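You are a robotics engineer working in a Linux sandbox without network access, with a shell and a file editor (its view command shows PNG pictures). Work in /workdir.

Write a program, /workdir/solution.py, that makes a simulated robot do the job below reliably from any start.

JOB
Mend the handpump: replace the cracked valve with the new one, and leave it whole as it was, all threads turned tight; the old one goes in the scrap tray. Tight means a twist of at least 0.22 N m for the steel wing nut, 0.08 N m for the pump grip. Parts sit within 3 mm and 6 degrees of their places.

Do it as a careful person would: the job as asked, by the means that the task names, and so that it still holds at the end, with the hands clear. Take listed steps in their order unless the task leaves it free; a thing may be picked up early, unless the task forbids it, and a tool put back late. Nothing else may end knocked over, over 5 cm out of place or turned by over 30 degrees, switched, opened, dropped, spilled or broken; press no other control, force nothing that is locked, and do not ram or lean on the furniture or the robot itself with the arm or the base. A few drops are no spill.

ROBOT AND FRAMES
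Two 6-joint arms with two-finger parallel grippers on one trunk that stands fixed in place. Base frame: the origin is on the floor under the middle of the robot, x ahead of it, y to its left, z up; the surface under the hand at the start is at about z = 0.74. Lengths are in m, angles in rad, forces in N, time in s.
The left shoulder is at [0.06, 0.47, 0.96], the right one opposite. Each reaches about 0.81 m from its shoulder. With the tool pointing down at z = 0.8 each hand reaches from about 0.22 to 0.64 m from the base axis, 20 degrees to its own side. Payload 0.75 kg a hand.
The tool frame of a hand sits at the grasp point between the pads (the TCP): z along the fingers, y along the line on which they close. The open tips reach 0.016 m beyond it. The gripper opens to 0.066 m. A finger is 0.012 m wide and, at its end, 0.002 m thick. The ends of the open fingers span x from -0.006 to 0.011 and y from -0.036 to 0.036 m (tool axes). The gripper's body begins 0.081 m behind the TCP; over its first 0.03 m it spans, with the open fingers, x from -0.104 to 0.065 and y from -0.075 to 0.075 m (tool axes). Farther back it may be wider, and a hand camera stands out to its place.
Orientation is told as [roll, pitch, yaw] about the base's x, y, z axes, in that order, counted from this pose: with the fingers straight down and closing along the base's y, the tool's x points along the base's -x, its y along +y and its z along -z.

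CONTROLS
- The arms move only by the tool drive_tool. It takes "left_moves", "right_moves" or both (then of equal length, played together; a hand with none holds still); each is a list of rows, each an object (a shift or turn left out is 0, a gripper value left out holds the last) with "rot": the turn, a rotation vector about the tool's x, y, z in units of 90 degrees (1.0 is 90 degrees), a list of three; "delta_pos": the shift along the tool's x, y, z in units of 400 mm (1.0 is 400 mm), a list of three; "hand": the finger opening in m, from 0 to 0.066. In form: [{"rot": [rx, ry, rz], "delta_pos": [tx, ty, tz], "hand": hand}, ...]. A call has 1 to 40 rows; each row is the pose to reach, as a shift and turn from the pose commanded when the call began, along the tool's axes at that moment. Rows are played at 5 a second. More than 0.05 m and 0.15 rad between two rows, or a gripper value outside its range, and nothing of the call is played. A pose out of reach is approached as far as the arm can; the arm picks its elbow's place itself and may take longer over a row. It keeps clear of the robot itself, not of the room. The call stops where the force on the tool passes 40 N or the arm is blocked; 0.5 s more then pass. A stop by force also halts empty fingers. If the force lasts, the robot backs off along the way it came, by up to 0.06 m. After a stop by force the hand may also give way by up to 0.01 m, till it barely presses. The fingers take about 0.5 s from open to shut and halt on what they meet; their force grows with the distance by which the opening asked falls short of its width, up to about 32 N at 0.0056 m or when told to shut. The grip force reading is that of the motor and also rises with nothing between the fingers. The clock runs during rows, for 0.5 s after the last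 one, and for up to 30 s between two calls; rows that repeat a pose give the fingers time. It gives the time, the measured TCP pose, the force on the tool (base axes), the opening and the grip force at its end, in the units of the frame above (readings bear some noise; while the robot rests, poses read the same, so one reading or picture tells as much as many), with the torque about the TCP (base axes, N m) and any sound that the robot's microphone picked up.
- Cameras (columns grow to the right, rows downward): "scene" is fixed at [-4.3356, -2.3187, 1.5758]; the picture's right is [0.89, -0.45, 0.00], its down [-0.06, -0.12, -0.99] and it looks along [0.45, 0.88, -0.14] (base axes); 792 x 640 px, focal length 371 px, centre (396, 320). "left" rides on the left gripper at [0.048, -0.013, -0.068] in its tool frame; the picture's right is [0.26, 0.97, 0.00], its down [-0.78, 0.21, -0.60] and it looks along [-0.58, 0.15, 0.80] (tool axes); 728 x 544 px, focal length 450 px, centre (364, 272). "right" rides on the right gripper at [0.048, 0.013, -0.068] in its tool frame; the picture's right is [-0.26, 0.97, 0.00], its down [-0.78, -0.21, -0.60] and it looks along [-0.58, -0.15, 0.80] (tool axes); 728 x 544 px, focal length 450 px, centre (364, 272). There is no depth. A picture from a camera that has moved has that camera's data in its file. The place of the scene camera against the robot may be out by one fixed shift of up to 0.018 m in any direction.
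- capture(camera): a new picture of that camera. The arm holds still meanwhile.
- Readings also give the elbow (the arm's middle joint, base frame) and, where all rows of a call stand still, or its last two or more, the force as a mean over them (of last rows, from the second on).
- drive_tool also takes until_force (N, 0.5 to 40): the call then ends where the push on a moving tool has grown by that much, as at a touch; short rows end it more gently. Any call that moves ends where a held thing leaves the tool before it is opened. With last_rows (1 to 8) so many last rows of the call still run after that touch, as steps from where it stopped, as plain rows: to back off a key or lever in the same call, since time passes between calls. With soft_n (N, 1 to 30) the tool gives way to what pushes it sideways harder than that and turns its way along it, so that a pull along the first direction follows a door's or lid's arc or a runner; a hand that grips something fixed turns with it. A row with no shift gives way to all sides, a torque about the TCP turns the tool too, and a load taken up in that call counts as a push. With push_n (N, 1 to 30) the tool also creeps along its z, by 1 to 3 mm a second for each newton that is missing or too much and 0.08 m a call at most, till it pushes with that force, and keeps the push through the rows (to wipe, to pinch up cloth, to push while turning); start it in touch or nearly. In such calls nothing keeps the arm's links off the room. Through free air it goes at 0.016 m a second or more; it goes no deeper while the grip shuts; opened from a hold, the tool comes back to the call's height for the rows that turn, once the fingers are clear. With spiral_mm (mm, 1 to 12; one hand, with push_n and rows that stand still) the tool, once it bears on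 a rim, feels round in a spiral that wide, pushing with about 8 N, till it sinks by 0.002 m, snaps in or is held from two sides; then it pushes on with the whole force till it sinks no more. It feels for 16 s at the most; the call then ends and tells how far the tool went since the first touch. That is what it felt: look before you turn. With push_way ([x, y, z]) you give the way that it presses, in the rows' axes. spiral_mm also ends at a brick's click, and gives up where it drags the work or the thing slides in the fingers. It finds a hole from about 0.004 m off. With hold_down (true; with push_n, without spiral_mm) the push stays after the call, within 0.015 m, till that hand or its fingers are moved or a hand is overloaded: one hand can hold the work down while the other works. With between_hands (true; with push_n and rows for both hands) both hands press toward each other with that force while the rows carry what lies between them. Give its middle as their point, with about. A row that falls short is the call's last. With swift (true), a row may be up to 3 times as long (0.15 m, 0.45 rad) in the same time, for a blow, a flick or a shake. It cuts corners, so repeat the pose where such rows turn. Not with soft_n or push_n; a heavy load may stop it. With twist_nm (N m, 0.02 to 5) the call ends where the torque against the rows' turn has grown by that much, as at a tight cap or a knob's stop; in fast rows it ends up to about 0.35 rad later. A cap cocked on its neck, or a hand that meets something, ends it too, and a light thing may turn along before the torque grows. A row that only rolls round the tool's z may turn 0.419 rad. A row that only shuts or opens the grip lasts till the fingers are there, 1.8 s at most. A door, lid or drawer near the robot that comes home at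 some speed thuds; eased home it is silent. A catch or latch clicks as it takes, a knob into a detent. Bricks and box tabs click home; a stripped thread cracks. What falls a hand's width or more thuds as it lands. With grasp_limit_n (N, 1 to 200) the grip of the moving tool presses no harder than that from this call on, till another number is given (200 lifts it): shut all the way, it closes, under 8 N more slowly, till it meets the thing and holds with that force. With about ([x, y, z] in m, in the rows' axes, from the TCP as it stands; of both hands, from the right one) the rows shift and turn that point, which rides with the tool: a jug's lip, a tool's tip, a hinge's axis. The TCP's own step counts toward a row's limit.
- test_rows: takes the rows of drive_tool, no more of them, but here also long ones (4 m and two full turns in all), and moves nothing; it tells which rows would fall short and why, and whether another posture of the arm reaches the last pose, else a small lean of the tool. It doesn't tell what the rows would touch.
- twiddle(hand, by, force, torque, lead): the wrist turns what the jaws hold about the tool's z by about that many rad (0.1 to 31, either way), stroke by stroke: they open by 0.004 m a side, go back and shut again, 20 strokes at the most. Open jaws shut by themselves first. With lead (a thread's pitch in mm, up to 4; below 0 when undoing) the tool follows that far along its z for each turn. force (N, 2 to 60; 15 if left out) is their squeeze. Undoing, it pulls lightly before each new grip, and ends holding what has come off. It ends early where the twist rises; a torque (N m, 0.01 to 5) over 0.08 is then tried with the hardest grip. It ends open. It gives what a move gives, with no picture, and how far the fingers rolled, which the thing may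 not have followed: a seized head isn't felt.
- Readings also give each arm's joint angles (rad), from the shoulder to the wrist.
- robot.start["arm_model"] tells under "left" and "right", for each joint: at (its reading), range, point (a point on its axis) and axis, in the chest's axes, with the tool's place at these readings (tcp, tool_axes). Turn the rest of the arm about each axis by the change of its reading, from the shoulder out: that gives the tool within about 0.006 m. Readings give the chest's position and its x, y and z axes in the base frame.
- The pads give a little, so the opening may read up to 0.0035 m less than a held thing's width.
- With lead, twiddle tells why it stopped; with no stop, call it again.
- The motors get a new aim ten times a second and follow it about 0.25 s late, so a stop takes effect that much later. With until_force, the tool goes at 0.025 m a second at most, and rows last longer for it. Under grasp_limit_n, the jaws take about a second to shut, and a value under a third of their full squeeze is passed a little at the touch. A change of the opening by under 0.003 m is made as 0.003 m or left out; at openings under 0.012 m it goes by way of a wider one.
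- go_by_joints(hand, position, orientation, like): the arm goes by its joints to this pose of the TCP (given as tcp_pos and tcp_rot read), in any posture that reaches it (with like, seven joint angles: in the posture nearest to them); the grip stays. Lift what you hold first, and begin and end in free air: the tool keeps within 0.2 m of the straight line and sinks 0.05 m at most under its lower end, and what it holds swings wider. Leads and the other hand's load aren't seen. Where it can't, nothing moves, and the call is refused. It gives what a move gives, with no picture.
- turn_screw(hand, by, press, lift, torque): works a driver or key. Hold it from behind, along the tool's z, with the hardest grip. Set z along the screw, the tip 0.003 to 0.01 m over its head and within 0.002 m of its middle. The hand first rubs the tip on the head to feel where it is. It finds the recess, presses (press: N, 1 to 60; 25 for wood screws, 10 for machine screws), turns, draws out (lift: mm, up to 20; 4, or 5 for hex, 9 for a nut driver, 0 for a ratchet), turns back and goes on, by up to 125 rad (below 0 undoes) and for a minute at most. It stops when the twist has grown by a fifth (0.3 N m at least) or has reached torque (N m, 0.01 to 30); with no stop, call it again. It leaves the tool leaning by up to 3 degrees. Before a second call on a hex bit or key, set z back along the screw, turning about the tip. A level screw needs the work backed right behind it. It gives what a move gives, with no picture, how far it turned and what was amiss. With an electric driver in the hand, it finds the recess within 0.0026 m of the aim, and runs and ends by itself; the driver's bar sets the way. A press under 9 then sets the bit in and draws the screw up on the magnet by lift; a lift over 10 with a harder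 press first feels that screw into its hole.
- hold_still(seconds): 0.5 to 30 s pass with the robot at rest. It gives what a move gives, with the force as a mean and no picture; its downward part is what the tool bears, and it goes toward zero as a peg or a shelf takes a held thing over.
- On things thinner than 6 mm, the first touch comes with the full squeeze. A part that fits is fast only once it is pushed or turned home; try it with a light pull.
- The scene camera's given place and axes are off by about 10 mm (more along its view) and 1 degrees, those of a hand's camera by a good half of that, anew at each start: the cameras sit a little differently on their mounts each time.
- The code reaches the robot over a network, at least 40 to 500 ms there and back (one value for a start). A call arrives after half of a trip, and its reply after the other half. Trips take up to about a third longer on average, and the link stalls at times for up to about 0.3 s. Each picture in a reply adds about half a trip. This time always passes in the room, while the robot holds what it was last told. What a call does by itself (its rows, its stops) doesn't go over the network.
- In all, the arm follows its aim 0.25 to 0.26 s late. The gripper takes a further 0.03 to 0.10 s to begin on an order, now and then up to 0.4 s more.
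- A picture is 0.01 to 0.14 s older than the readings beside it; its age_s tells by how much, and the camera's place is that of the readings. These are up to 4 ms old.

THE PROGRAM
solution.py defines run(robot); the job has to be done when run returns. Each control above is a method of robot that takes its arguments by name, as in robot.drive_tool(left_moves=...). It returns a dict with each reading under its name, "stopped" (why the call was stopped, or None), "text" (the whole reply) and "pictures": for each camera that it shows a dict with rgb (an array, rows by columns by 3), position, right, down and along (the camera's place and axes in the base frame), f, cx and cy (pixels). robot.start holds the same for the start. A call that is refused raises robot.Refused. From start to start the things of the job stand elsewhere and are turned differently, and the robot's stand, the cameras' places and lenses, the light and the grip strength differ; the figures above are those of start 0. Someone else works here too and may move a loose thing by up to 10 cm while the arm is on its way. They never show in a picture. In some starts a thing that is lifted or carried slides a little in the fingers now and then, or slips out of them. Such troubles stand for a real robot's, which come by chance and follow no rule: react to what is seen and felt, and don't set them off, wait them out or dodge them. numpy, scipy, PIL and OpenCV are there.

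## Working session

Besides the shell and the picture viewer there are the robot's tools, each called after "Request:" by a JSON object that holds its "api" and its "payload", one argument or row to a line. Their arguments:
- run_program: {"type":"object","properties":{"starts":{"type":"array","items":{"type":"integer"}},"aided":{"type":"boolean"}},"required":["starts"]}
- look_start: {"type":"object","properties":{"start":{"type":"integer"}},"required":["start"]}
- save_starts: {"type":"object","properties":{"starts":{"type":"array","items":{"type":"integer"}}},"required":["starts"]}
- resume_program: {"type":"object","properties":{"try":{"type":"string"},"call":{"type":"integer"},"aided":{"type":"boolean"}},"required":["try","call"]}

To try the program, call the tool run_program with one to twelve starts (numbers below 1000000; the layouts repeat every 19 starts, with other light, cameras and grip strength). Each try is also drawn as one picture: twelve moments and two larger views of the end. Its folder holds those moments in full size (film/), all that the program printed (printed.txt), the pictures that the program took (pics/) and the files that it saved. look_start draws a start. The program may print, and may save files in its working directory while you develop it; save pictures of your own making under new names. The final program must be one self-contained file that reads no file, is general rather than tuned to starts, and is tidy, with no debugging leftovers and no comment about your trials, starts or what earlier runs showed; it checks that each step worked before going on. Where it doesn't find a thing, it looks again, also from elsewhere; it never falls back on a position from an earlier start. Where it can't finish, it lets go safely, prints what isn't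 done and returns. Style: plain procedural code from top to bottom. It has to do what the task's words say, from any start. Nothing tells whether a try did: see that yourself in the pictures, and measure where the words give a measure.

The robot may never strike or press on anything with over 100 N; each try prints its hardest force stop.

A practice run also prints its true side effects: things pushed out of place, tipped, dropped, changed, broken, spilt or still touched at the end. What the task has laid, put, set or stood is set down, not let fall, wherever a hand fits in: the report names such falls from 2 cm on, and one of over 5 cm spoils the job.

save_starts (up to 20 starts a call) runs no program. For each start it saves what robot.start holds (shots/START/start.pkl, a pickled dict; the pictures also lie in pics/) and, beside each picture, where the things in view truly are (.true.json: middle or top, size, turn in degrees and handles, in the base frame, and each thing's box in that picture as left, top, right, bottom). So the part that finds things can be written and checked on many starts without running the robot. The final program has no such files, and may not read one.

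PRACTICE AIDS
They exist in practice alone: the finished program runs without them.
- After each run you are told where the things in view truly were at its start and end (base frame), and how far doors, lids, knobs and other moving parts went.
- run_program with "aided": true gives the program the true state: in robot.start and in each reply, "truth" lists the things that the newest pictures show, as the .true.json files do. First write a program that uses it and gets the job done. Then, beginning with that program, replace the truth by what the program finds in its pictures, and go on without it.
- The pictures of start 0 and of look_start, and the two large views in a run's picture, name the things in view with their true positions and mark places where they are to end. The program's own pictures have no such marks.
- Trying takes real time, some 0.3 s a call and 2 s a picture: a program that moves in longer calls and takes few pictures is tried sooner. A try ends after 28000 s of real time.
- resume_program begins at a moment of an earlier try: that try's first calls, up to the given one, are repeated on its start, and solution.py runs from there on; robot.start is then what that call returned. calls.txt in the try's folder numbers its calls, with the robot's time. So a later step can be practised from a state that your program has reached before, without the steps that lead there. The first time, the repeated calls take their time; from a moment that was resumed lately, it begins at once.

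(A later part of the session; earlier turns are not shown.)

View /workdir/runs/043_start7/film.png

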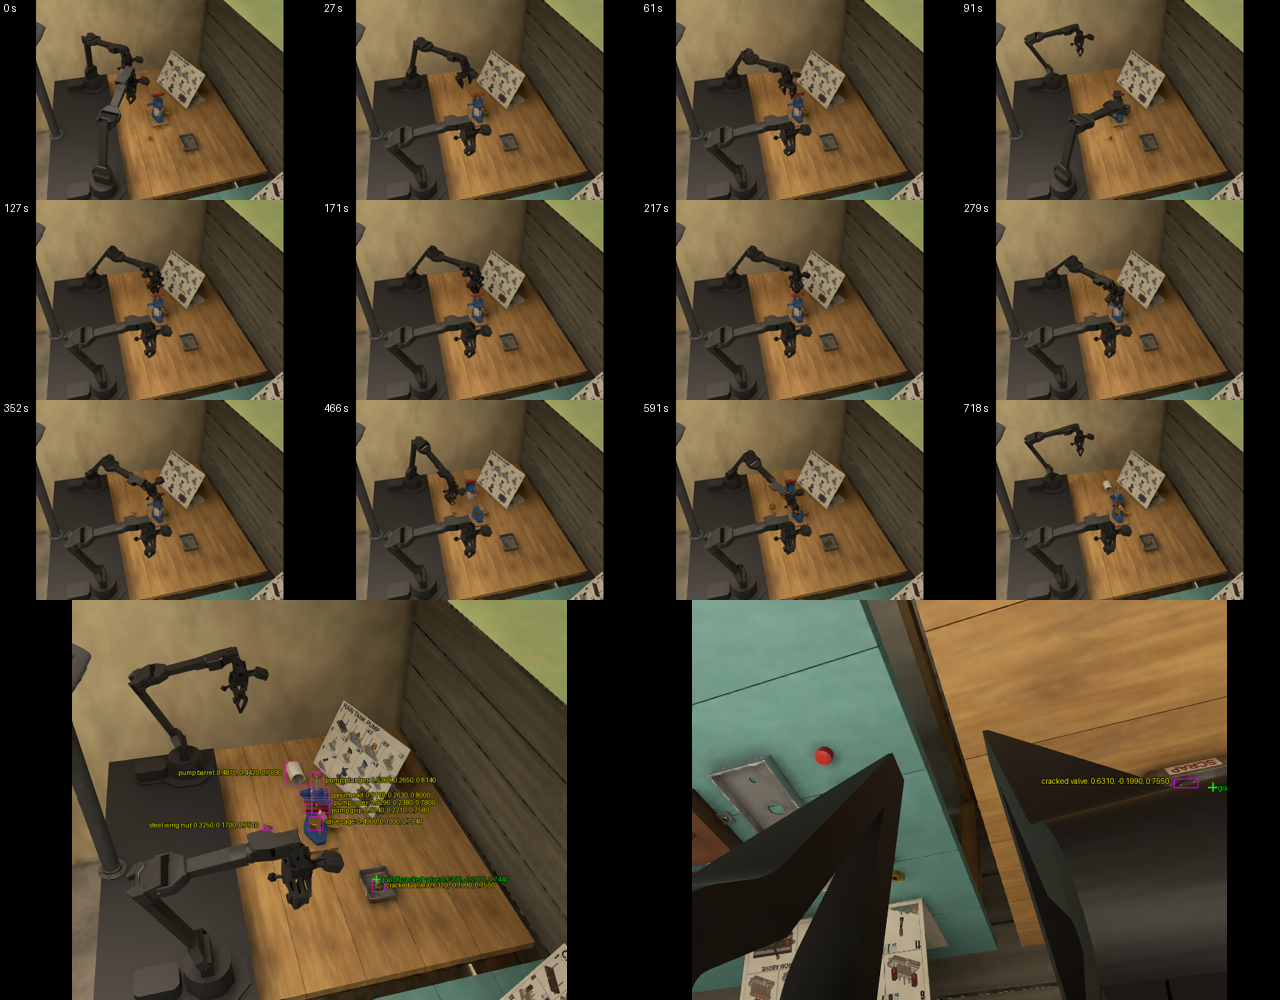

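```bash
cd /workdir; grep -v TRUTH runs/043_start7/log.txt | grep -v "leg \[" | awk '/put back barrel/{p=1} p' | head -50 | cut -c1-220; tail -30 runs/043_start7/calls.txt | cut -c1-250
```

```text
##### put back barrel, head and cover
   . l t=651.7 n=13 p=[-85.4  242.67 213.33] gap=65.5 F=[ 3.9 -1.   0. ] T=[0.08 0.01 0.04] lag=[-0.24 -1.45 -0.22  0.28  0.23 -0.46]  
picture 54 left t=651.7
refit barrel 0.99 247 0.14 [ -0.95 230.89 -34.98] yaw -0.2 moved [ 0.33 -0.42  0.01] [-0.05 -0.08  0.01]
refit cover 0.86 108 0.14 [ -1.81 231.55 -34.65] yaw -0.2 moved [-0.54  0.05  0.13] [-0.    0.16 -0.03]
refit grip 0.98 210 0.12 [ -1.02 230.96 -52.93] yaw -0.2 moved [-0.34 -0.05 -0.  ] [ 0.    0.12 -0.04]
cover miss 0.0006191766374126368 grip yaw -0.19130542827156283
   . l t=663.1 n=29 p=[-25.04 360.32  65.28] gap=65.5 F=[-2.8 -1.2  1.9] T=[-0.05  0.07 -0.02] lag=[-0.03 -0.16 -1.13  0.37  0.33 -0.04]  
   . l t=665.3 n=8 p=[-12.33 288.2   50.06] gap=65.5 F=[0.8 0.2 1.7] T=[ 0.    0.06 -0.02] lag=[ 0.09 -0.61  0.11  0.35  0.23 -0.09]  
   . l t=668.2 n=11 p=[ -1.31 241.87  49.  ] gap=65.5 F=[-2.9  0.3  1.6] T=[-0.01 -0.02 -0.06] lag=[ 0.22 -0.63 -0.5   0.24  0.31 -0.06]  
   . l t=669.4 n=2 p=[ -0.96 241.42  48.96] gap=56.8 F=[-2.4  1.2  3.2] T=[-0.08  0.23 -0.03] lag=[ 0.17 -0.73 -0.38  0.16  0.22 -0.21]  
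   . l t=672.0 n=10 p=[ -0.21 240.34  83.98] gap=56.8 F=[  3.6   0.8 -11.7] T=[ 0.13 -0.02  0.09] lag=[ 0.12 -2.94  0.05  0.55  1.29  0.45]  
picture 55 left t=672.0
slide 0.001 0.55 0.44
   . l t=676.8 n=26 p=[  0.22 240.13 205.58] gap=0.0 F=[-0.5 -0.1 -2.5] T=[ 0.   -0.03  0.05] lag=[-0.43 -8.75 -3.13 -1.49  2.11  9.78] stopped in row 16 (left hand): the held thing left the tool; the commanded pose is n
   . l t=690.7 n=40 p=[-87.14 241.64 374.69] gap=0.0 F=[ 3.5 -1.3  2.6] T=[-0.03  0.07 -0.03] lag=[ 0.49 -1.11 -0.19 -0.46  0.12  0.6 ]  
   . l t=692.5 n=2 p=[-87.97 242.31 374.23] gap=66.0 F=[-1.3 -0.1  0. ] T=[-0.04 -0.01 -0.02] lag=[ 0.38 -1.08 -0.29 -0.15 -0.08  0.33]  
picture 56 left t=692.5
refit barrel 0.13 28 0.59 [  3.69 223.56 124.17] yaw -0.5 moved [ 0.75 -4.16  0.01] [-0.02  0.01 -0.09]
   . l t=696.1 n=6 p=[-83.22 199.16 373.05] gap=66.0 F=[-3.7  1.5 -2. ] T=[-0.05 -0.01 -0.05] lag=[ 0.18 -0.07 -1.31 -0.18  0.13  0.29]  
picture 57 left t=696.1
refit barrel 0.05 10 0.59 [  3.53 231.31 124.17] yaw 2.7 moved [0.58 3.58 0.01] [0.   0.   3.14]
   . l t=701.0 n=12 p=[-71.31 281.27 373.89] gap=66.0 F=[ 3.7 -2.   2.5] T=[0.03 0.07 0.04] lag=[-0.16 -1.07 -0.43  0.1   0.15 -0.36]  
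picture 58 left t=701.0
refit barrel 0.08 15 0.15 [  5.69 227.31 124.18] yaw -0.9 moved [ 2.74 -0.41  0.02] [ 0.  -0.  -0.5]
   . l t=707.0 n=16 p=[-64.97 170.94 372.49] gap=66.0 F=[-4.8  3.  -2.9] T=[ 0.    0.04 -0.06] lag=[ 0.21 -0.04 -1.58 -0.17  0.29  0.36]  
picture 59 left t=707.0
refit barrel 0.04 9 0.58 [  2.81 227.82 124.16] yaw -0.4 moved [-0.14  0.1  -0.  ] [0.   0.   0.04]
   . l t=713.6 n=20 p=[-46.4  303.93 374.77] gap=66.0 F=[ 3.4 -0.8  2.1] T=[ 0.   -0.01  0.05] lag=[-0.32 -1.21 -0.21  0.31 -0.05 -0.43]  
picture 60 left t=713.6
refit barrel 0.12 19 0.53 [  4.67 228.29 124.16] yaw -2.4 moved [1.72 0.57 0.  ] [ 0.   -0.   -1.96]
Traceback (most recent call last):
  File "solution.py", line 2155, in run
    step(left)
    ~~~~^^^^^^
  File "solution.py", line 2080, in close_pump
    check_stack(arm)
    ~~~~~~~~~~~^^^^^
  File "solution.py", line 1903, in check_stack
    find_stack(arm)
    ~~~~~~~~~~^^^^^
  File "solution.py", line 1897, in find_stack
    raise Trouble("the pump's upper part is not to be found")
<run_path>.Trouble: the pump's upper part is not to be found

   . l t=717.7 n=14 p=[-198.2   369.7   363.72] gap=66.0 F=[ 2.4 -0.8  1.9] T=[-0.06  0.   -0.03] lag=[-0.19 -0.58  0.03 -0.08 -0.29  0.49]  
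212 630.2 s drive_tool
213 632.4 s drive_tool
214 634.9 s drive_tool
215 637.3 s drive_tool
216 639.2 s drive_tool
217 640.6 s drive_tool
218 642.2 s drive_tool
219 642.4 s capture
220 651.7 s drive_tool
221 651.8 s capture
222 663.1 s drive_tool
223 665.3 s drive_tool
224 668.2 s drive_tool
225 669.4 s drive_tool
226 672.0 s drive_tool
227 672.1 s capture
228 676.8 s drive_tool
229 677.7 s go_by_joints
230 690.7 s drive_tool
231 692.5 s drive_tool
232 692.6 s capture
233 696.1 s drive_tool
234 696.2 s capture
235 701.0 s drive_tool
236 701.1 s capture
237 707.0 s drive_tool
238 707.1 s capture
239 713.6 s drive_tool
240 713.7 s capture
241 717.7 s drive_tool
```

```bash
cd /workdir; cat runs/043_start17/log.txt | grep -v "leg \[" | awk '/lift off barrel/{p=1} p' | head -90 | cut -c1-420
```

```text
##### lift off barrel, head and cover
   . l t=394.5 n=19 p=[-80.62  46.61 265.93] gap=66.0 F=[-2.9  2.4 -1. ] T=[-0.04  0.   -0.04] lag=[-0.22 -0.29 -1.09 -0.29  0.18  0.46]  
picture 32 left t=394.5
      TRUTH new valve [0.409, -0.093, 0.751] yaw -82.0 tilt 0 [0.74, 0.763]
      TRUTH pump barrel [0.49, 0.1, 0.82] yaw -90.0 tilt 0 [0.775, 0.865]
      TRUTH pump plunger [0.49, 0.1, 0.875] yaw -90.0 tilt 0 [0.809, 0.942]
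      TRUTH spout head [0.467, 0.1, 0.875] yaw -90.0 tilt 0 [0.858, 0.893]
      TRUTH pump cover [0.49, 0.099, 0.903] yaw -89.0 tilt 0 [0.893, 0.914]
      TRUTH pump grip [0.49, 0.1, 0.948] yaw -90.0 tilt 0 [0.932, 0.965]
      TRUTH scrap tray [0.545, -0.089, 0.755] yaw 177.0 tilt 0 [0.74, 0.77]
      TRUTH leaflet [0.744, 0.374, 0.873] yaw -111.0 tilt 0 [0.74, 1.005]
sight 0.88 383 off [ 1.3   1.01 -0.02] 0.36
refit barrel 0.98 169 0.04 [ 0.08 -0.14 -0.18] yaw 0.3 moved [ 0.08 -0.14 -0.18] [-0.13 -0.02  0.31]
refit cover 0.92 161 0.11 [ 0.18 -1.   -0.53] yaw 0.5 moved [ 0.1  -0.86 -0.35] [0.01 0.09 0.17]
refit grip 0.93 245 0.15 [ 0.55  0.2  -0.6 ] yaw -0.2 moved [ 0.47  0.35 -0.42] [ 0.2   0.1  -0.52]
cover miss 0.0011061082971671658 grip yaw -0.21333435321059932
   . l t=405.1 n=24 p=[-24.48 127.06 101.76] gap=66.0 F=[1.  0.3 0.6] T=[0.03 0.08 0.03] lag=[ 0.2   0.01 -0.35  0.19  0.44 -0.33]  
   . l t=407.1 n=7 p=[-10.37  59.35  88.96] gap=66.0 F=[-3.   1.3  2. ] T=[-0.02 -0.08 -0.01] lag=[ 0.4  -0.08 -0.91  0.42  0.15 -0.01]  
   . l t=410.3 n=12 p=[-1.42  9.03 82.1 ] gap=66.0 F=[-2.2  0.9  1.3] T=[-0.02 -0.05 -0.05] lag=[ 0.31 -0.26 -0.82  0.45  0.42  0.2 ]  
   . l t=411.5 n=2 p=[-1.5   8.86 82.08] gap=56.8 F=[-3.7  2.3  2.4] T=[ 0.06 -0.16 -0.03] lag=[ 0.3  -0.27 -0.79  0.48  0.43  0.12]  
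   . l t=414.3 n=10 p=[ -1.6    8.66 119.91] gap=56.8 F=[  4.7  -0.8 -11.6] T=[-0.01 -0.04 -0.06] lag=[ 0.35 -3.19 -0.6   0.68  0.75  0.52]  
picture 33 left t=414.3
      TRUTH new valve [0.409, -0.093, 0.751] yaw -82.0 tilt 0 [0.74, 0.763]
      TRUTH pump barrel [0.49, 0.099, 0.858] yaw -90.0 tilt 1 [0.812, 0.903]
      TRUTH spout head [0.466, 0.099, 0.913] yaw -90.0 tilt 1 [0.895, 0.931]
      TRUTH scrap tray [0.545, -0.089, 0.755] yaw 177.0 tilt 0 [0.74, 0.77]
      TRUTH leaflet [0.744, 0.374, 0.873] yaw -111.0 tilt 0 [0.74, 1.005]
slide 0.0 0.8 0.51
   . l t=420.3 n=20 p=[ -1.91   9.22 252.16] gap=56.8 F=[  0.7  -1.1 -11.5] T=[-0.04 -0.06  0.  ] lag=[-0.24 -3.19 -1.44  1.26  0.4   0.04]  
picture 34 left t=420.3
      TRUTH new valve [0.409, -0.093, 0.751] yaw -82.0 tilt 0 [0.74, 0.763]
      TRUTH pump barrel [0.49, 0.1, 0.991] yaw -90.0 tilt 0 [0.945, 1.036]
      TRUTH spout head [0.466, 0.1, 1.046] yaw -90.0 tilt 0 [1.028, 1.064]
      TRUTH scrap tray [0.545, -0.089, 0.755] yaw 177.0 tilt 0 [0.74, 0.77]
      TRUTH leaflet [0.744, 0.374, 0.873] yaw -111.0 tilt 0 [0.74, 1.005]
slide 0.0 0.8 0.48
   . l t=430.3 n=40 p=[ -2.92 219.61 249.88] gap=56.8 F=[-4.4 -1.8 -6.5] T=[0.05 0.03 0.15] lag=[-0.29 -0.78 -1.51  1.15  0.91 -0.33]  
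   . l t=432.4 n=7 p=[ -3.29 237.78 249.97] gap=56.8 F=[-5.  -0.8 -6.5] T=[0.03 0.04 0.09] lag=[-0.45 -0.74 -1.5   1.1   0.88 -0.48]  
picture 35 left t=432.4
      TRUTH new valve [0.409, -0.093, 0.751] yaw -82.0 tilt 0 [0.74, 0.763]
      TRUTH pump barrel [0.489, 0.329, 0.987] yaw -90.0 tilt 0 [0.942, 1.033]
      TRUTH spout head [0.466, 0.329, 1.043] yaw -90.0 tilt 0 [1.025, 1.061]
      TRUTH leaflet [0.744, 0.374, 0.873] yaw -111.0 tilt 0 [0.74, 1.005]
slide 0.0 0.81 0.5
   . l t=438.9 n=24 p=[ -2.29 239.21  72.92] gap=56.8 F=[-2.3  0.1 -4. ] T=[ 0.    0.05 -0.05] lag=[-0.23 -0.93 -0.97  1.    0.77 -0.04]  
picture 36 left t=438.9
      TRUTH new valve [0.409, -0.093, 0.751] yaw -82.0 tilt 0 [0.74, 0.763]
      TRUTH valve cage [0.49, 0.099, 0.794] yaw -90.0 tilt 0 [0.78, 0.809]
      TRUTH pump barrel [0.49, 0.33, 0.81] yaw -90.0 tilt 1 [0.765, 0.856]
      TRUTH spout head [0.466, 0.33, 0.865] yaw -90.0 tilt 1 [0.847, 0.884]
      TRUTH leaflet [0.744, 0.374, 0.873] yaw -111.0 tilt 0 [0.74, 1.005]
      TRUTH scrap tray [0.545, -0.089, 0.755] yaw 177.0 tilt 0 [0.74, 0.77]
slide 0.0 0.81 0.52
   . l t=442.1 n=7 p=[ -2.5  239.24  52.22] gap=56.8 F=[-1.6 -0.5 -4.6] T=[ 0.02  0.05 -0.11] lag=[-0.27 -0.89 -0.98  1.    0.75 -0.45]  
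   . l t=443.6 n=4 p=[ -2.76 239.8   47.3 ] gap=56.8 F=[-4.6  0.8  4.7] T=[0.21 0.22 0.  ] lag=[-0.2  -0.53 -0.65  0.32  0.03 -0.51]  
   . l t=444.8 n=2 p=[ -1.74 240.11  46.84] gap=66.0 F=[-1.   0.1  1.1] T=[-0.03  0.06 -0.06] lag=[-0.21 -0.53 -0.6   0.2   0.29 -0.17]  
   . l t=447.1 n=8 p=[-10.32 289.54  50.9 ] gap=66.0 F=[-0.7 -0.6 -1.7] T=[ 0.05 -0.07  0.  ] lag=[-0.28 -1.68 -0.31  0.19  0.23  0.1 ]  
   . l t=449.0 n=6 p=[-22.1  358.88  63.17] gap=66.0 F=[ 0.9  0.1 -2.6] T=[ 0.06 -0.02  0.06] lag=[-0.25 -1.81 -0.36  0.    0.38  0.13]  
   . l t=459.8 n=29 p=[-91.6  240.98 230.07] gap=66.0 F=[ 2.9 -0.1 -0.5] T=[ 0.    0.03 -0.05] lag=[ 0.46 -1.33 -0.14 -0.5  -0.02  0.75]  
picture 37 left t=459.8
      TRUTH new valve [0.409, -0.093, 0.751] yaw -82.0 tilt 0 [0.74, 0.763]
      TRUTH pump barrel [0.489, 0.33, 0.785] yaw -90.0 tilt 0 [0.74, 0.83]
      TRUTH spout head [0.466, 0.33, 0.84] yaw -90.0 tilt 0 [0.823, 0.858]
      TRUTH pump cover [0.491, 0.33, 0.868] yaw -91.0 tilt 0 [0.858, 0.879]
      TRUTH pump grip [0.492, 0.33, 0.896] yaw -95.0 tilt 1 [0.878, 0.913]
      TRUTH leaflet [0.744, 0.374, 0.873] yaw -111.0 tilt 0 [0.74, 1.005]
refit barrel 0.99 252 0.13 [ -0.78 230.69 -34.86] yaw 0.5 moved [-0.78  0.69  0.14] [ 0.07 -0.09  0.53]
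refit cover 0.96 142 0.1 [  1.09 230.44 -34.93] yaw -1.0 moved [1.77 0.61 0.28] [ 0.06 -0.01 -1.68]
refit grip 0.99 217 0.17 [  0.64 230.83 -52.88] yaw -4.9 moved [ 1.09 -0.28 -0.03] [ 0.04  0.45 -4.89]
cover miss 0.003713150944424298 grip yaw -4.874443405453037
   . l t=466.5 n=17 p=[  1.03 174.55 179.7 ] gap=62.0 F=[ 4.6 -1.6 -0.4] T=[0.02 0.   0.05] lag=[-0.05 -1.69 -0.14  0.02 -0.24 -0.18]  
   . l t=468.6 n=7 p=[  1.24 173.87 134.64] gap=62.0 F=[-0.1  0.1  1.3] T=[-0.01  0.05 -0.02] lag=[ 0.5  -0.31 -0.25  0.36  0.04  0.31]  
   . l t=470.4 n=2 p=[  1.08 173.51 134.44] gap=43.6 F=[-1.4  1.5  3.4] T=[-0.04 -0.12 -0.05] lag=[ 0.47 -0.33 -0.26  0.3   0.06  0.31]  
   . l t=471.7 n=3 p=[ -0.54 173.89 134.6 ] gap=43.6 F=[ 4.6 -0.9 -2.3] T=[ 0.02 -0.21 -0.15] lag=[ 0.32 -1.99 -0.09  0.18  0.11  0.79]  
   . l t=472.8 n=2 p=[ -0.59 173.78 134.71] gap=43.6 F=[ 4.4 -0.8 -3.8] T=[-0.1  -0.02 -0.08] lag=[ 0.27 -2.1  -0.01  0.18 -0.21  0.28]  
   . l t=473.9 n=2 p=[ -1.53 173.87 134.85] gap=43.6 F=[ 3.5 -1.  -3.8] T=[-0.09 -0.04  0.02] lag=[ 0.23 -1.96 -0.19  0.17 -0.23 -0.49]  
   . l t=475.2 n=2 p=[ -0.58 173.57 135.66] gap=61.7 F=[ 4.8 -1.3 -0.1] T=[0.02 0.03 0.03] lag=[ 0.23 -1.81 -0.28  0.22  0.14 -0.5 ]  
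   . l t=476.8 n=5 p=[ -0.92 173.56 179.27] gap=61.7 F=[ 0.5 -0.5 -2.9] T=[-0.04 -0.01  0.02] lag=[-0.37 -1.84 -0.96  0.19  0.11 -0.21]  
   . l t=483.5 n=17 p=[-91.14 241.51 230.74] gap=65.7 F=[ 3.7 -2.   0.3] T=[ 0.01  0.06 -0.05] lag=[-0.28 -1.58  0.28 -0.06 -0.25  0.38]  
picture 38 left t=483.5
      TRUTH new valve [0.409, -0.093, 0.751] yaw -82.0 tilt 0 [0.74, 0.763]
      TRUTH pump barrel [0.489, 0.33, 0.785] yaw -90.0 tilt 0 [0.74, 0.83]
      TRUTH spout head [0.466, 0.33, 0.84] yaw -89.0 tilt 0 [0.823, 0.858]
      TRUTH pump cover [0.488, 0.33, 0.868] yaw -89.0 tilt 0 [0.858, 0.879]
      TRUTH pump grip [0.488, 0.33, 0.895] yaw -93.0 tilt 0 [0.879, 0.912]
      TRUTH leaflet [0.744, 0.374, 0.873] yaw -111.0 tilt 0 [0.74, 1.005]
refit barrel 0.94 229 0.12 [ -0.53 230.92 -34.74] yaw 1.1 moved [0.25 0.23 0.12] [ 0.01 -0.06  0.62]
refit cover 0.99 160 0.11 [ -1.59 231.17 -34.86] yaw 1.4 moved [-1.06  0.26 -0.13] [ 0.04 -0.04  0.23]
refit grip 0.96 215 0.16 [ -1.46 231.75 -52.7 ] yaw -3.0 moved [-2.37  0.67  0.06] [-0.02 -0.37  1.28]
cover miss 0.0014164228714244997 grip yaw -2.9769007897611104
```

```bash
cd /workdir; for f in runs/0[2-4]*/log.txt; do n=$(grep -c "left the tool" $f); t=$(grep -o "t=[0-9.]*" $f | tail -1); if [ "$n" != "0" ]; then echo "$f $n $t"; awk '/#####/{s=$0} /left the tool/{print "    ", s, $3, $5,$6,$7,$8}' $f; fi; done; ls runs | wc -l; ls runs | sed 's/_start.*//' | uniq -c | awk '{printf "%s:%s ", $2,$1}'
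```

```text
runs/026_start1/log.txt 2 t=1170.9
     ##### screw on the right wing nut t=1120.5 p=[ 0.92 58.7 209.05]
     ##### screw on the right wing nut t=1169.9 p=[ 2.6 59.54 206.14]
runs/026_start12/log.txt 4 t=1228.8
     ##### screw on the right wing nut t=975.1 p=[ -0.51 61.07 206.56]
     ##### screw on the right wing nut t=989.5 p=[ -0.07 60.86 207.01]
     ##### screw on the right wing nut t=1135.1 p=[ 0.05 60.73 210.42]
     ##### screw on the right wing nut t=1228.0 p=[ -0.5 58.47 207.2
runs/026_start16/log.txt 4 t=1335.9
     ##### put the cracked valve in the scrap tray t=539.8 p=[ 23.34 -186.93 101.37]
     ##### screw on the right wing nut t=1235.2 p=[ 0.05 58.35 208.67]
     ##### screw on the right wing nut t=1306.1 p=[ -0.84 60.43 206.38]
     ##### screw on the right wing nut t=1335.0 p=[ -0.09 60.18 208.3
runs/026_start2/log.txt 1 t=627.8
     ##### take out the cage t=408.4 p=[ 29.16 351.78 230.08]
runs/026_start4/log.txt 6 t=1204.6
     ##### screw on the right wing nut t=997.6 p=[ 0.1 60.01 206.64]
     ##### screw on the right wing nut t=1051.9 p=[ 0.52 60.36 209.57]
     ##### screw on the right wing nut t=1073.1 p=[ 0.13 -59.62 208.2
     ##### screw on the right wing nut t=1110.6 p=[ 1.74 59.3 187.13]
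     ##### screw on the right wing nut t=1127.7 p=[ 0.45 60.62 207.48]
     ##### screw on the right wing nut t=1203.7 p=[ -0.75 59.37 209.26]
runs/026_start6/log.txt 4 t=1257.7
     ##### screw on the right wing nut t=1115.2 p=[ -1.81 -58.68 201.6
     ##### screw on the right wing nut t=1175.0 p=[ -0.5 -60.37 208.52]
     ##### screw on the right wing nut t=1229.1 p=[ 0.08 60.98 207.94]
     ##### screw on the right wing nut t=1256.5 p=[ -1.07 58.82 208.73]
runs/026_start8/log.txt 6 t=1152.8
     ##### screw on the right wing nut t=990.2 p=[ -0.13 60.22 207.
     ##### screw on the right wing nut t=1021.5 p=[ -0.96 -60.3 207.13]
     ##### screw on the right wing nut t=1060.2 p=[ -1.58 59.49 207.04]
     ##### screw on the right wing nut t=1079.7 p=[ -0.14 -59.85 206.39]
     ##### screw on the right wing nut t=1127.6 p=[ -0.61 60.35 207.25]
     ##### screw on the right wing nut t=1151.9 p=[ -1.39 58.79 207.04]
runs/034_start10/log.txt 1 t=617.1
     ##### take off the right wing nut t=331.0 p=[ -8.11 -63.85 220.62]
runs/034_start14/log.txt 1 t=861.3
     ##### take off the right wing nut t=373.5 p=[-73.52 -57.77 176.74] gap=0.0
runs/035_start0/log.txt 1 t=1366.9
     ##### tighten the wing nuts t=1352.3 p=[ -7.22 -60.08 207.74]
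runs/035_start1/log.txt 1 t=1339.6
     ##### screw on the left wing nut t=751.3 p=[-175.88 67.33 238.64] gap=0.0
runs/035_start10/log.txt 1 t=1427.3
     ##### tighten the wing nuts t=1401.2 p=[-13.52 -64.7 205.88] gap=27.8
runs/035_start12/log.txt 1 t=1354.8
     ##### tighten the wing nuts t=1257.1 p=[ -0.38 60.23 208.11]
runs/035_start14/log.txt 6 t=1331.5
     ##### take off the left wing nut t=227.6 p=[-164.54 67.47 64.03] gap=0.0
     ##### tighten the wing nuts t=1105.6 p=[ 4.2 -53.64 188.69]
     ##### tighten the wing nuts t=1187.9 p=[ -9.22 -64.43 186.36]
     ##### tighten the wing nuts t=1209.9 p=[ -7.33 -68.05 192.47]
     ##### tighten the wing nuts t=1231.3 p=[ -5.71 -67.8 193.4
     ##### tighten the wing nuts t=1315.2 p=[ -9.67 -60.69 208.03]
runs/035_start2/log.txt 1 t=1323.2
     ##### tighten the wing nuts t=1101.0 p=[ -0.9 -60.92 210.42]
runs/035_start4/log.txt 1 t=1163.3
     ##### tighten the wing nuts t=1130.1 p=[ 0.76 58.77 209.08]
runs/035_start5/log.txt 1 t=1317.0
     ##### tighten the wing nuts t=1282.5 p=[ 0.39 59.2 207.99]
runs/035_start6/log.txt 2 t=1316.6
     ##### tighten the wing nuts t=1115.0 p=[ -4.61 -59.95 207.68]
     ##### tighten the wing nuts t=1272.5 p=[ -0.74 59.23 209.16]
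runs/035_start8/log.txt 1 t=1347.8
     ##### tighten the wing nuts t=1244.2 p=[ -0.19 60.69 206.81]
runs/036_start4/log.txt 1 t=582.5
      t=203.5 p=[ -0.27 -59.01 208.62]
runs/037_start2/log.txt 1 t=790.2
      t=619.1 p=[ 1.45 58.34 198.16]
runs/037_start4/log.txt 1 t=985.0
      t=909.0 p=[ 0.93 58.14 184.56]
runs/038_start2/log.txt 2 t=380.7
      t=184.6 p=[ 6.43 67.46 184.05]
      t=310.4 p=[ 1.1 59.87 208.86]
runs/039_start2/log.txt 1 t=242.0
      t=169.9 p=[ 17.37 63.56 185.48]
runs/039_start3/log.txt 1 t=198.1
      t=196.3 p=[ -3.46 -60.2 210.53]
runs/039_start4/log.txt 2 t=280.6
      t=185.5 p=[ 0.75 59.21 208.43]
      t=278.7 p=[ 0.55 -59.9 208.14]
runs/041_start2/log.txt 1 t=291.4
      t=120.2 p=[ -1.78 -60.75 210.28]
runs/041_start4/log.txt 1 t=262.0
      t=260.0 p=[ -0.93 60.31 206.65]
runs/043_start0/log.txt 1 t=1340.1
     ##### tighten the wing nuts t=1113.6 p=[ 0.94 60.69 208.33]
runs/043_start11/log.txt 1 t=1371.1
     ##### tighten the wing nuts t=1325.8 p=[ -0.53 58.69 209.06]
runs/043_start13/log.txt 1 t=1351.5
     ##### tighten the wing nuts t=1160.3 p=[ -8.18 -58.37 209.23]
runs/043_start15/log.txt 1 t=1449.9
     ##### tighten the wing nuts t=1257.9 p=[ -0.87 -57.77 187.33]
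runs/043_start16/log.txt 2 t=1405.4
     ##### tighten the wing nuts t=1147.6 p=[ 1.08 59.66 207.88]
     ##### tighten the wing nuts t=1352.4 p=[ 1.12 61.31 209.11]
runs/043_start7/log.txt 1 t=717.7
     ##### put back barrel, head and cover t=676.8 p=[ 0.22 240.13 205.58]
106
002:1 003:1 004:4 005:2 006:2 007:1 008:1 009:1 010:1 011:1 012:1 013:1 014:1 015:1 016:1 017:1 018:1 019:1 020:1 021:1 022:1 023:1 024:1 025:4 026:10 027:1 028:1 029:1 030:1 031:1 032:1 033:1 034:12 035:12 036:2 037:2 038:2 039:3 040:3 041:7 042:2 043:12 
```

```bash
cd /workdir; for f in runs/03[0-5]*/log.txt runs/043*/log.txt; do echo "$f $(grep '^slide' $f | awk '{printf "%s ", $2}')  | $(grep '^cover miss' $f | awk '{printf "%.1f ", $3*1000}')"; done
```

```text
runs/030_start3/log.txt   | 0.6 
runs/031_start2/log.txt   | 
runs/032_start3/log.txt   | 0.7 
runs/033_start0/log.txt   | 
runs/034_start0/log.txt -0.001 0.0 0.0 0.0   | 0.3 0.7 
runs/034_start1/log.txt -0.001 0.0 0.0 0.0   | 0.4 0.6 
runs/034_start10/log.txt -0.001 0.0 0.001 -0.001   | 0.9 0.5 
runs/034_start12/log.txt -0.001 0.0 0.0 0.0   | 0.5 0.3 
runs/034_start14/log.txt   | 
runs/034_start18/log.txt 0.0 -0.001 0.0 0.0   | 0.4 0.6 
runs/034_start2/log.txt 0.023 0.0 0.0 0.0 0.004   | 0.6 0.7 0.4 
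runs/034_start3/log.txt 0.0 0.0 0.002 0.0   | 0.6 0.5 
runs/034_start4/log.txt -0.001 0.0 0.0 -0.001   | 0.7 0.5 
runs/034_start5/log.txt -0.001 0.0 0.0 0.0   | 0.6 0.4 
runs/034_start6/log.txt -0.001 0.0 0.0 0.0   | 0.6 0.8 
runs/034_start8/log.txt 0.0 0.0 0.0 0.0   | 0.3 0.6 
runs/035_start0/log.txt -0.001 0.0 0.0 0.0 0.0 0.0 0.0   | 0.5 0.6 0.3 0.6 0.8 
runs/035_start1/log.txt 0.0 -0.001 0.0 0.0 -0.001 0.006 0.0   | 0.7 0.4 0.5 0.8 1.5 
runs/035_start10/log.txt 0.0 0.0 0.0 0.0 -0.001 0.0 0.0   | 0.5 0.9 0.7 0.7 0.5 
runs/035_start12/log.txt -0.001 0.0 0.0 0.0 -0.001 0.0 0.0   | 0.6 0.6 0.8 0.6 1.1 
runs/035_start14/log.txt -0.001 0.0 0.0 0.0 -0.001 0.0 0.0   | 0.7 1.0 0.8 0.8 0.8 
runs/035_start18/log.txt -0.001 0.0 0.0 0.0 -0.001 0.0 0.0   | 0.4 0.3 0.6 0.6 
runs/035_start2/log.txt 0.0 0.0 0.0 0.0 -0.001 0.0 0.0   | 0.6 0.4 0.7 0.6 0.8 
runs/035_start3/log.txt 0.0 0.0 0.0 0.0 0.0 0.0 0.0   | 0.6 0.5 0.5 0.9 1.7 
runs/035_start4/log.txt -0.001 0.0 0.0 0.0 0.0 -0.001 0.001   | 0.6 0.8 0.4 0.6 0.9 
runs/035_start5/log.txt -0.001 0.0 0.0 0.0 -0.001 0.0 0.0   | 0.6 0.6 0.8 0.6 0.7 
runs/035_start6/log.txt 0.0 0.0 0.004 0.0 -0.001 0.0 0.0   | 0.6 0.9 0.8 1.2 1.5 
runs/035_start8/log.txt 0.0 0.0 0.0 0.0 0.0 0.0 0.0   | 0.5 0.5 0.8 21.6 0.9 0.7 
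runs/043_start0/log.txt 0.0 0.0 0.0 0.0 0.002 0.001 -0.004   | 0.9 0.6 0.3 0.7 1.6 
runs/043_start1/log.txt -0.001 0.0 0.0 0.0 0.0 0.0 -0.001   | 0.7 0.6 0.7 0.5 1.8 
runs/043_start11/log.txt 0.0 0.0 0.0 0.004 0.0 0.0 0.007   | 0.4 0.7 1.2 0.4 0.6 
runs/043_start13/log.txt -0.001 0.0 0.0 0.0 0.0 0.001 0.0   | 0.9 0.6 0.6 19.9 1.2 1.1 
runs/043_start15/log.txt -0.001 0.0 0.0 0.0 -0.001 0.0 0.0   | 0.9 0.5 0.6 0.7 0.6 
runs/043_start16/log.txt 0.0 0.0 0.0 0.0 -0.001 0.0 0.0   | 1.4 0.5 0.8 0.6 0.6 
runs/043_start17/log.txt 0.0 0.0 0.0 0.0   | 1.1 3.7 1.4 1.7 1.8 
runs/043_start18/log.txt -0.001 0.0 0.0 0.0 0.0 0.0 0.0   | 0.3 0.2 0.6 0.4 0.4 
runs/043_start3/log.txt 0.0 0.0 0.0 0.0 0.0 0.0 0.0   | 0.4 0.6 0.7 0.6 0.8 
runs/043_start4/log.txt -0.001 0.0 0.0 0.0 -0.001 0.0 0.0   | 0.6 0.5 0.8 0.7 0.9 
runs/043_start7/log.txt -0.001 0.001 0.0 0.0 0.001   | 0.6 0.5 0.6 
runs/043_start9/log.txt 0.0 0.0 0.0 0.0 0.0 0.0 0.0   | 0.9 0.6 1.0 0.6 0.7 
```

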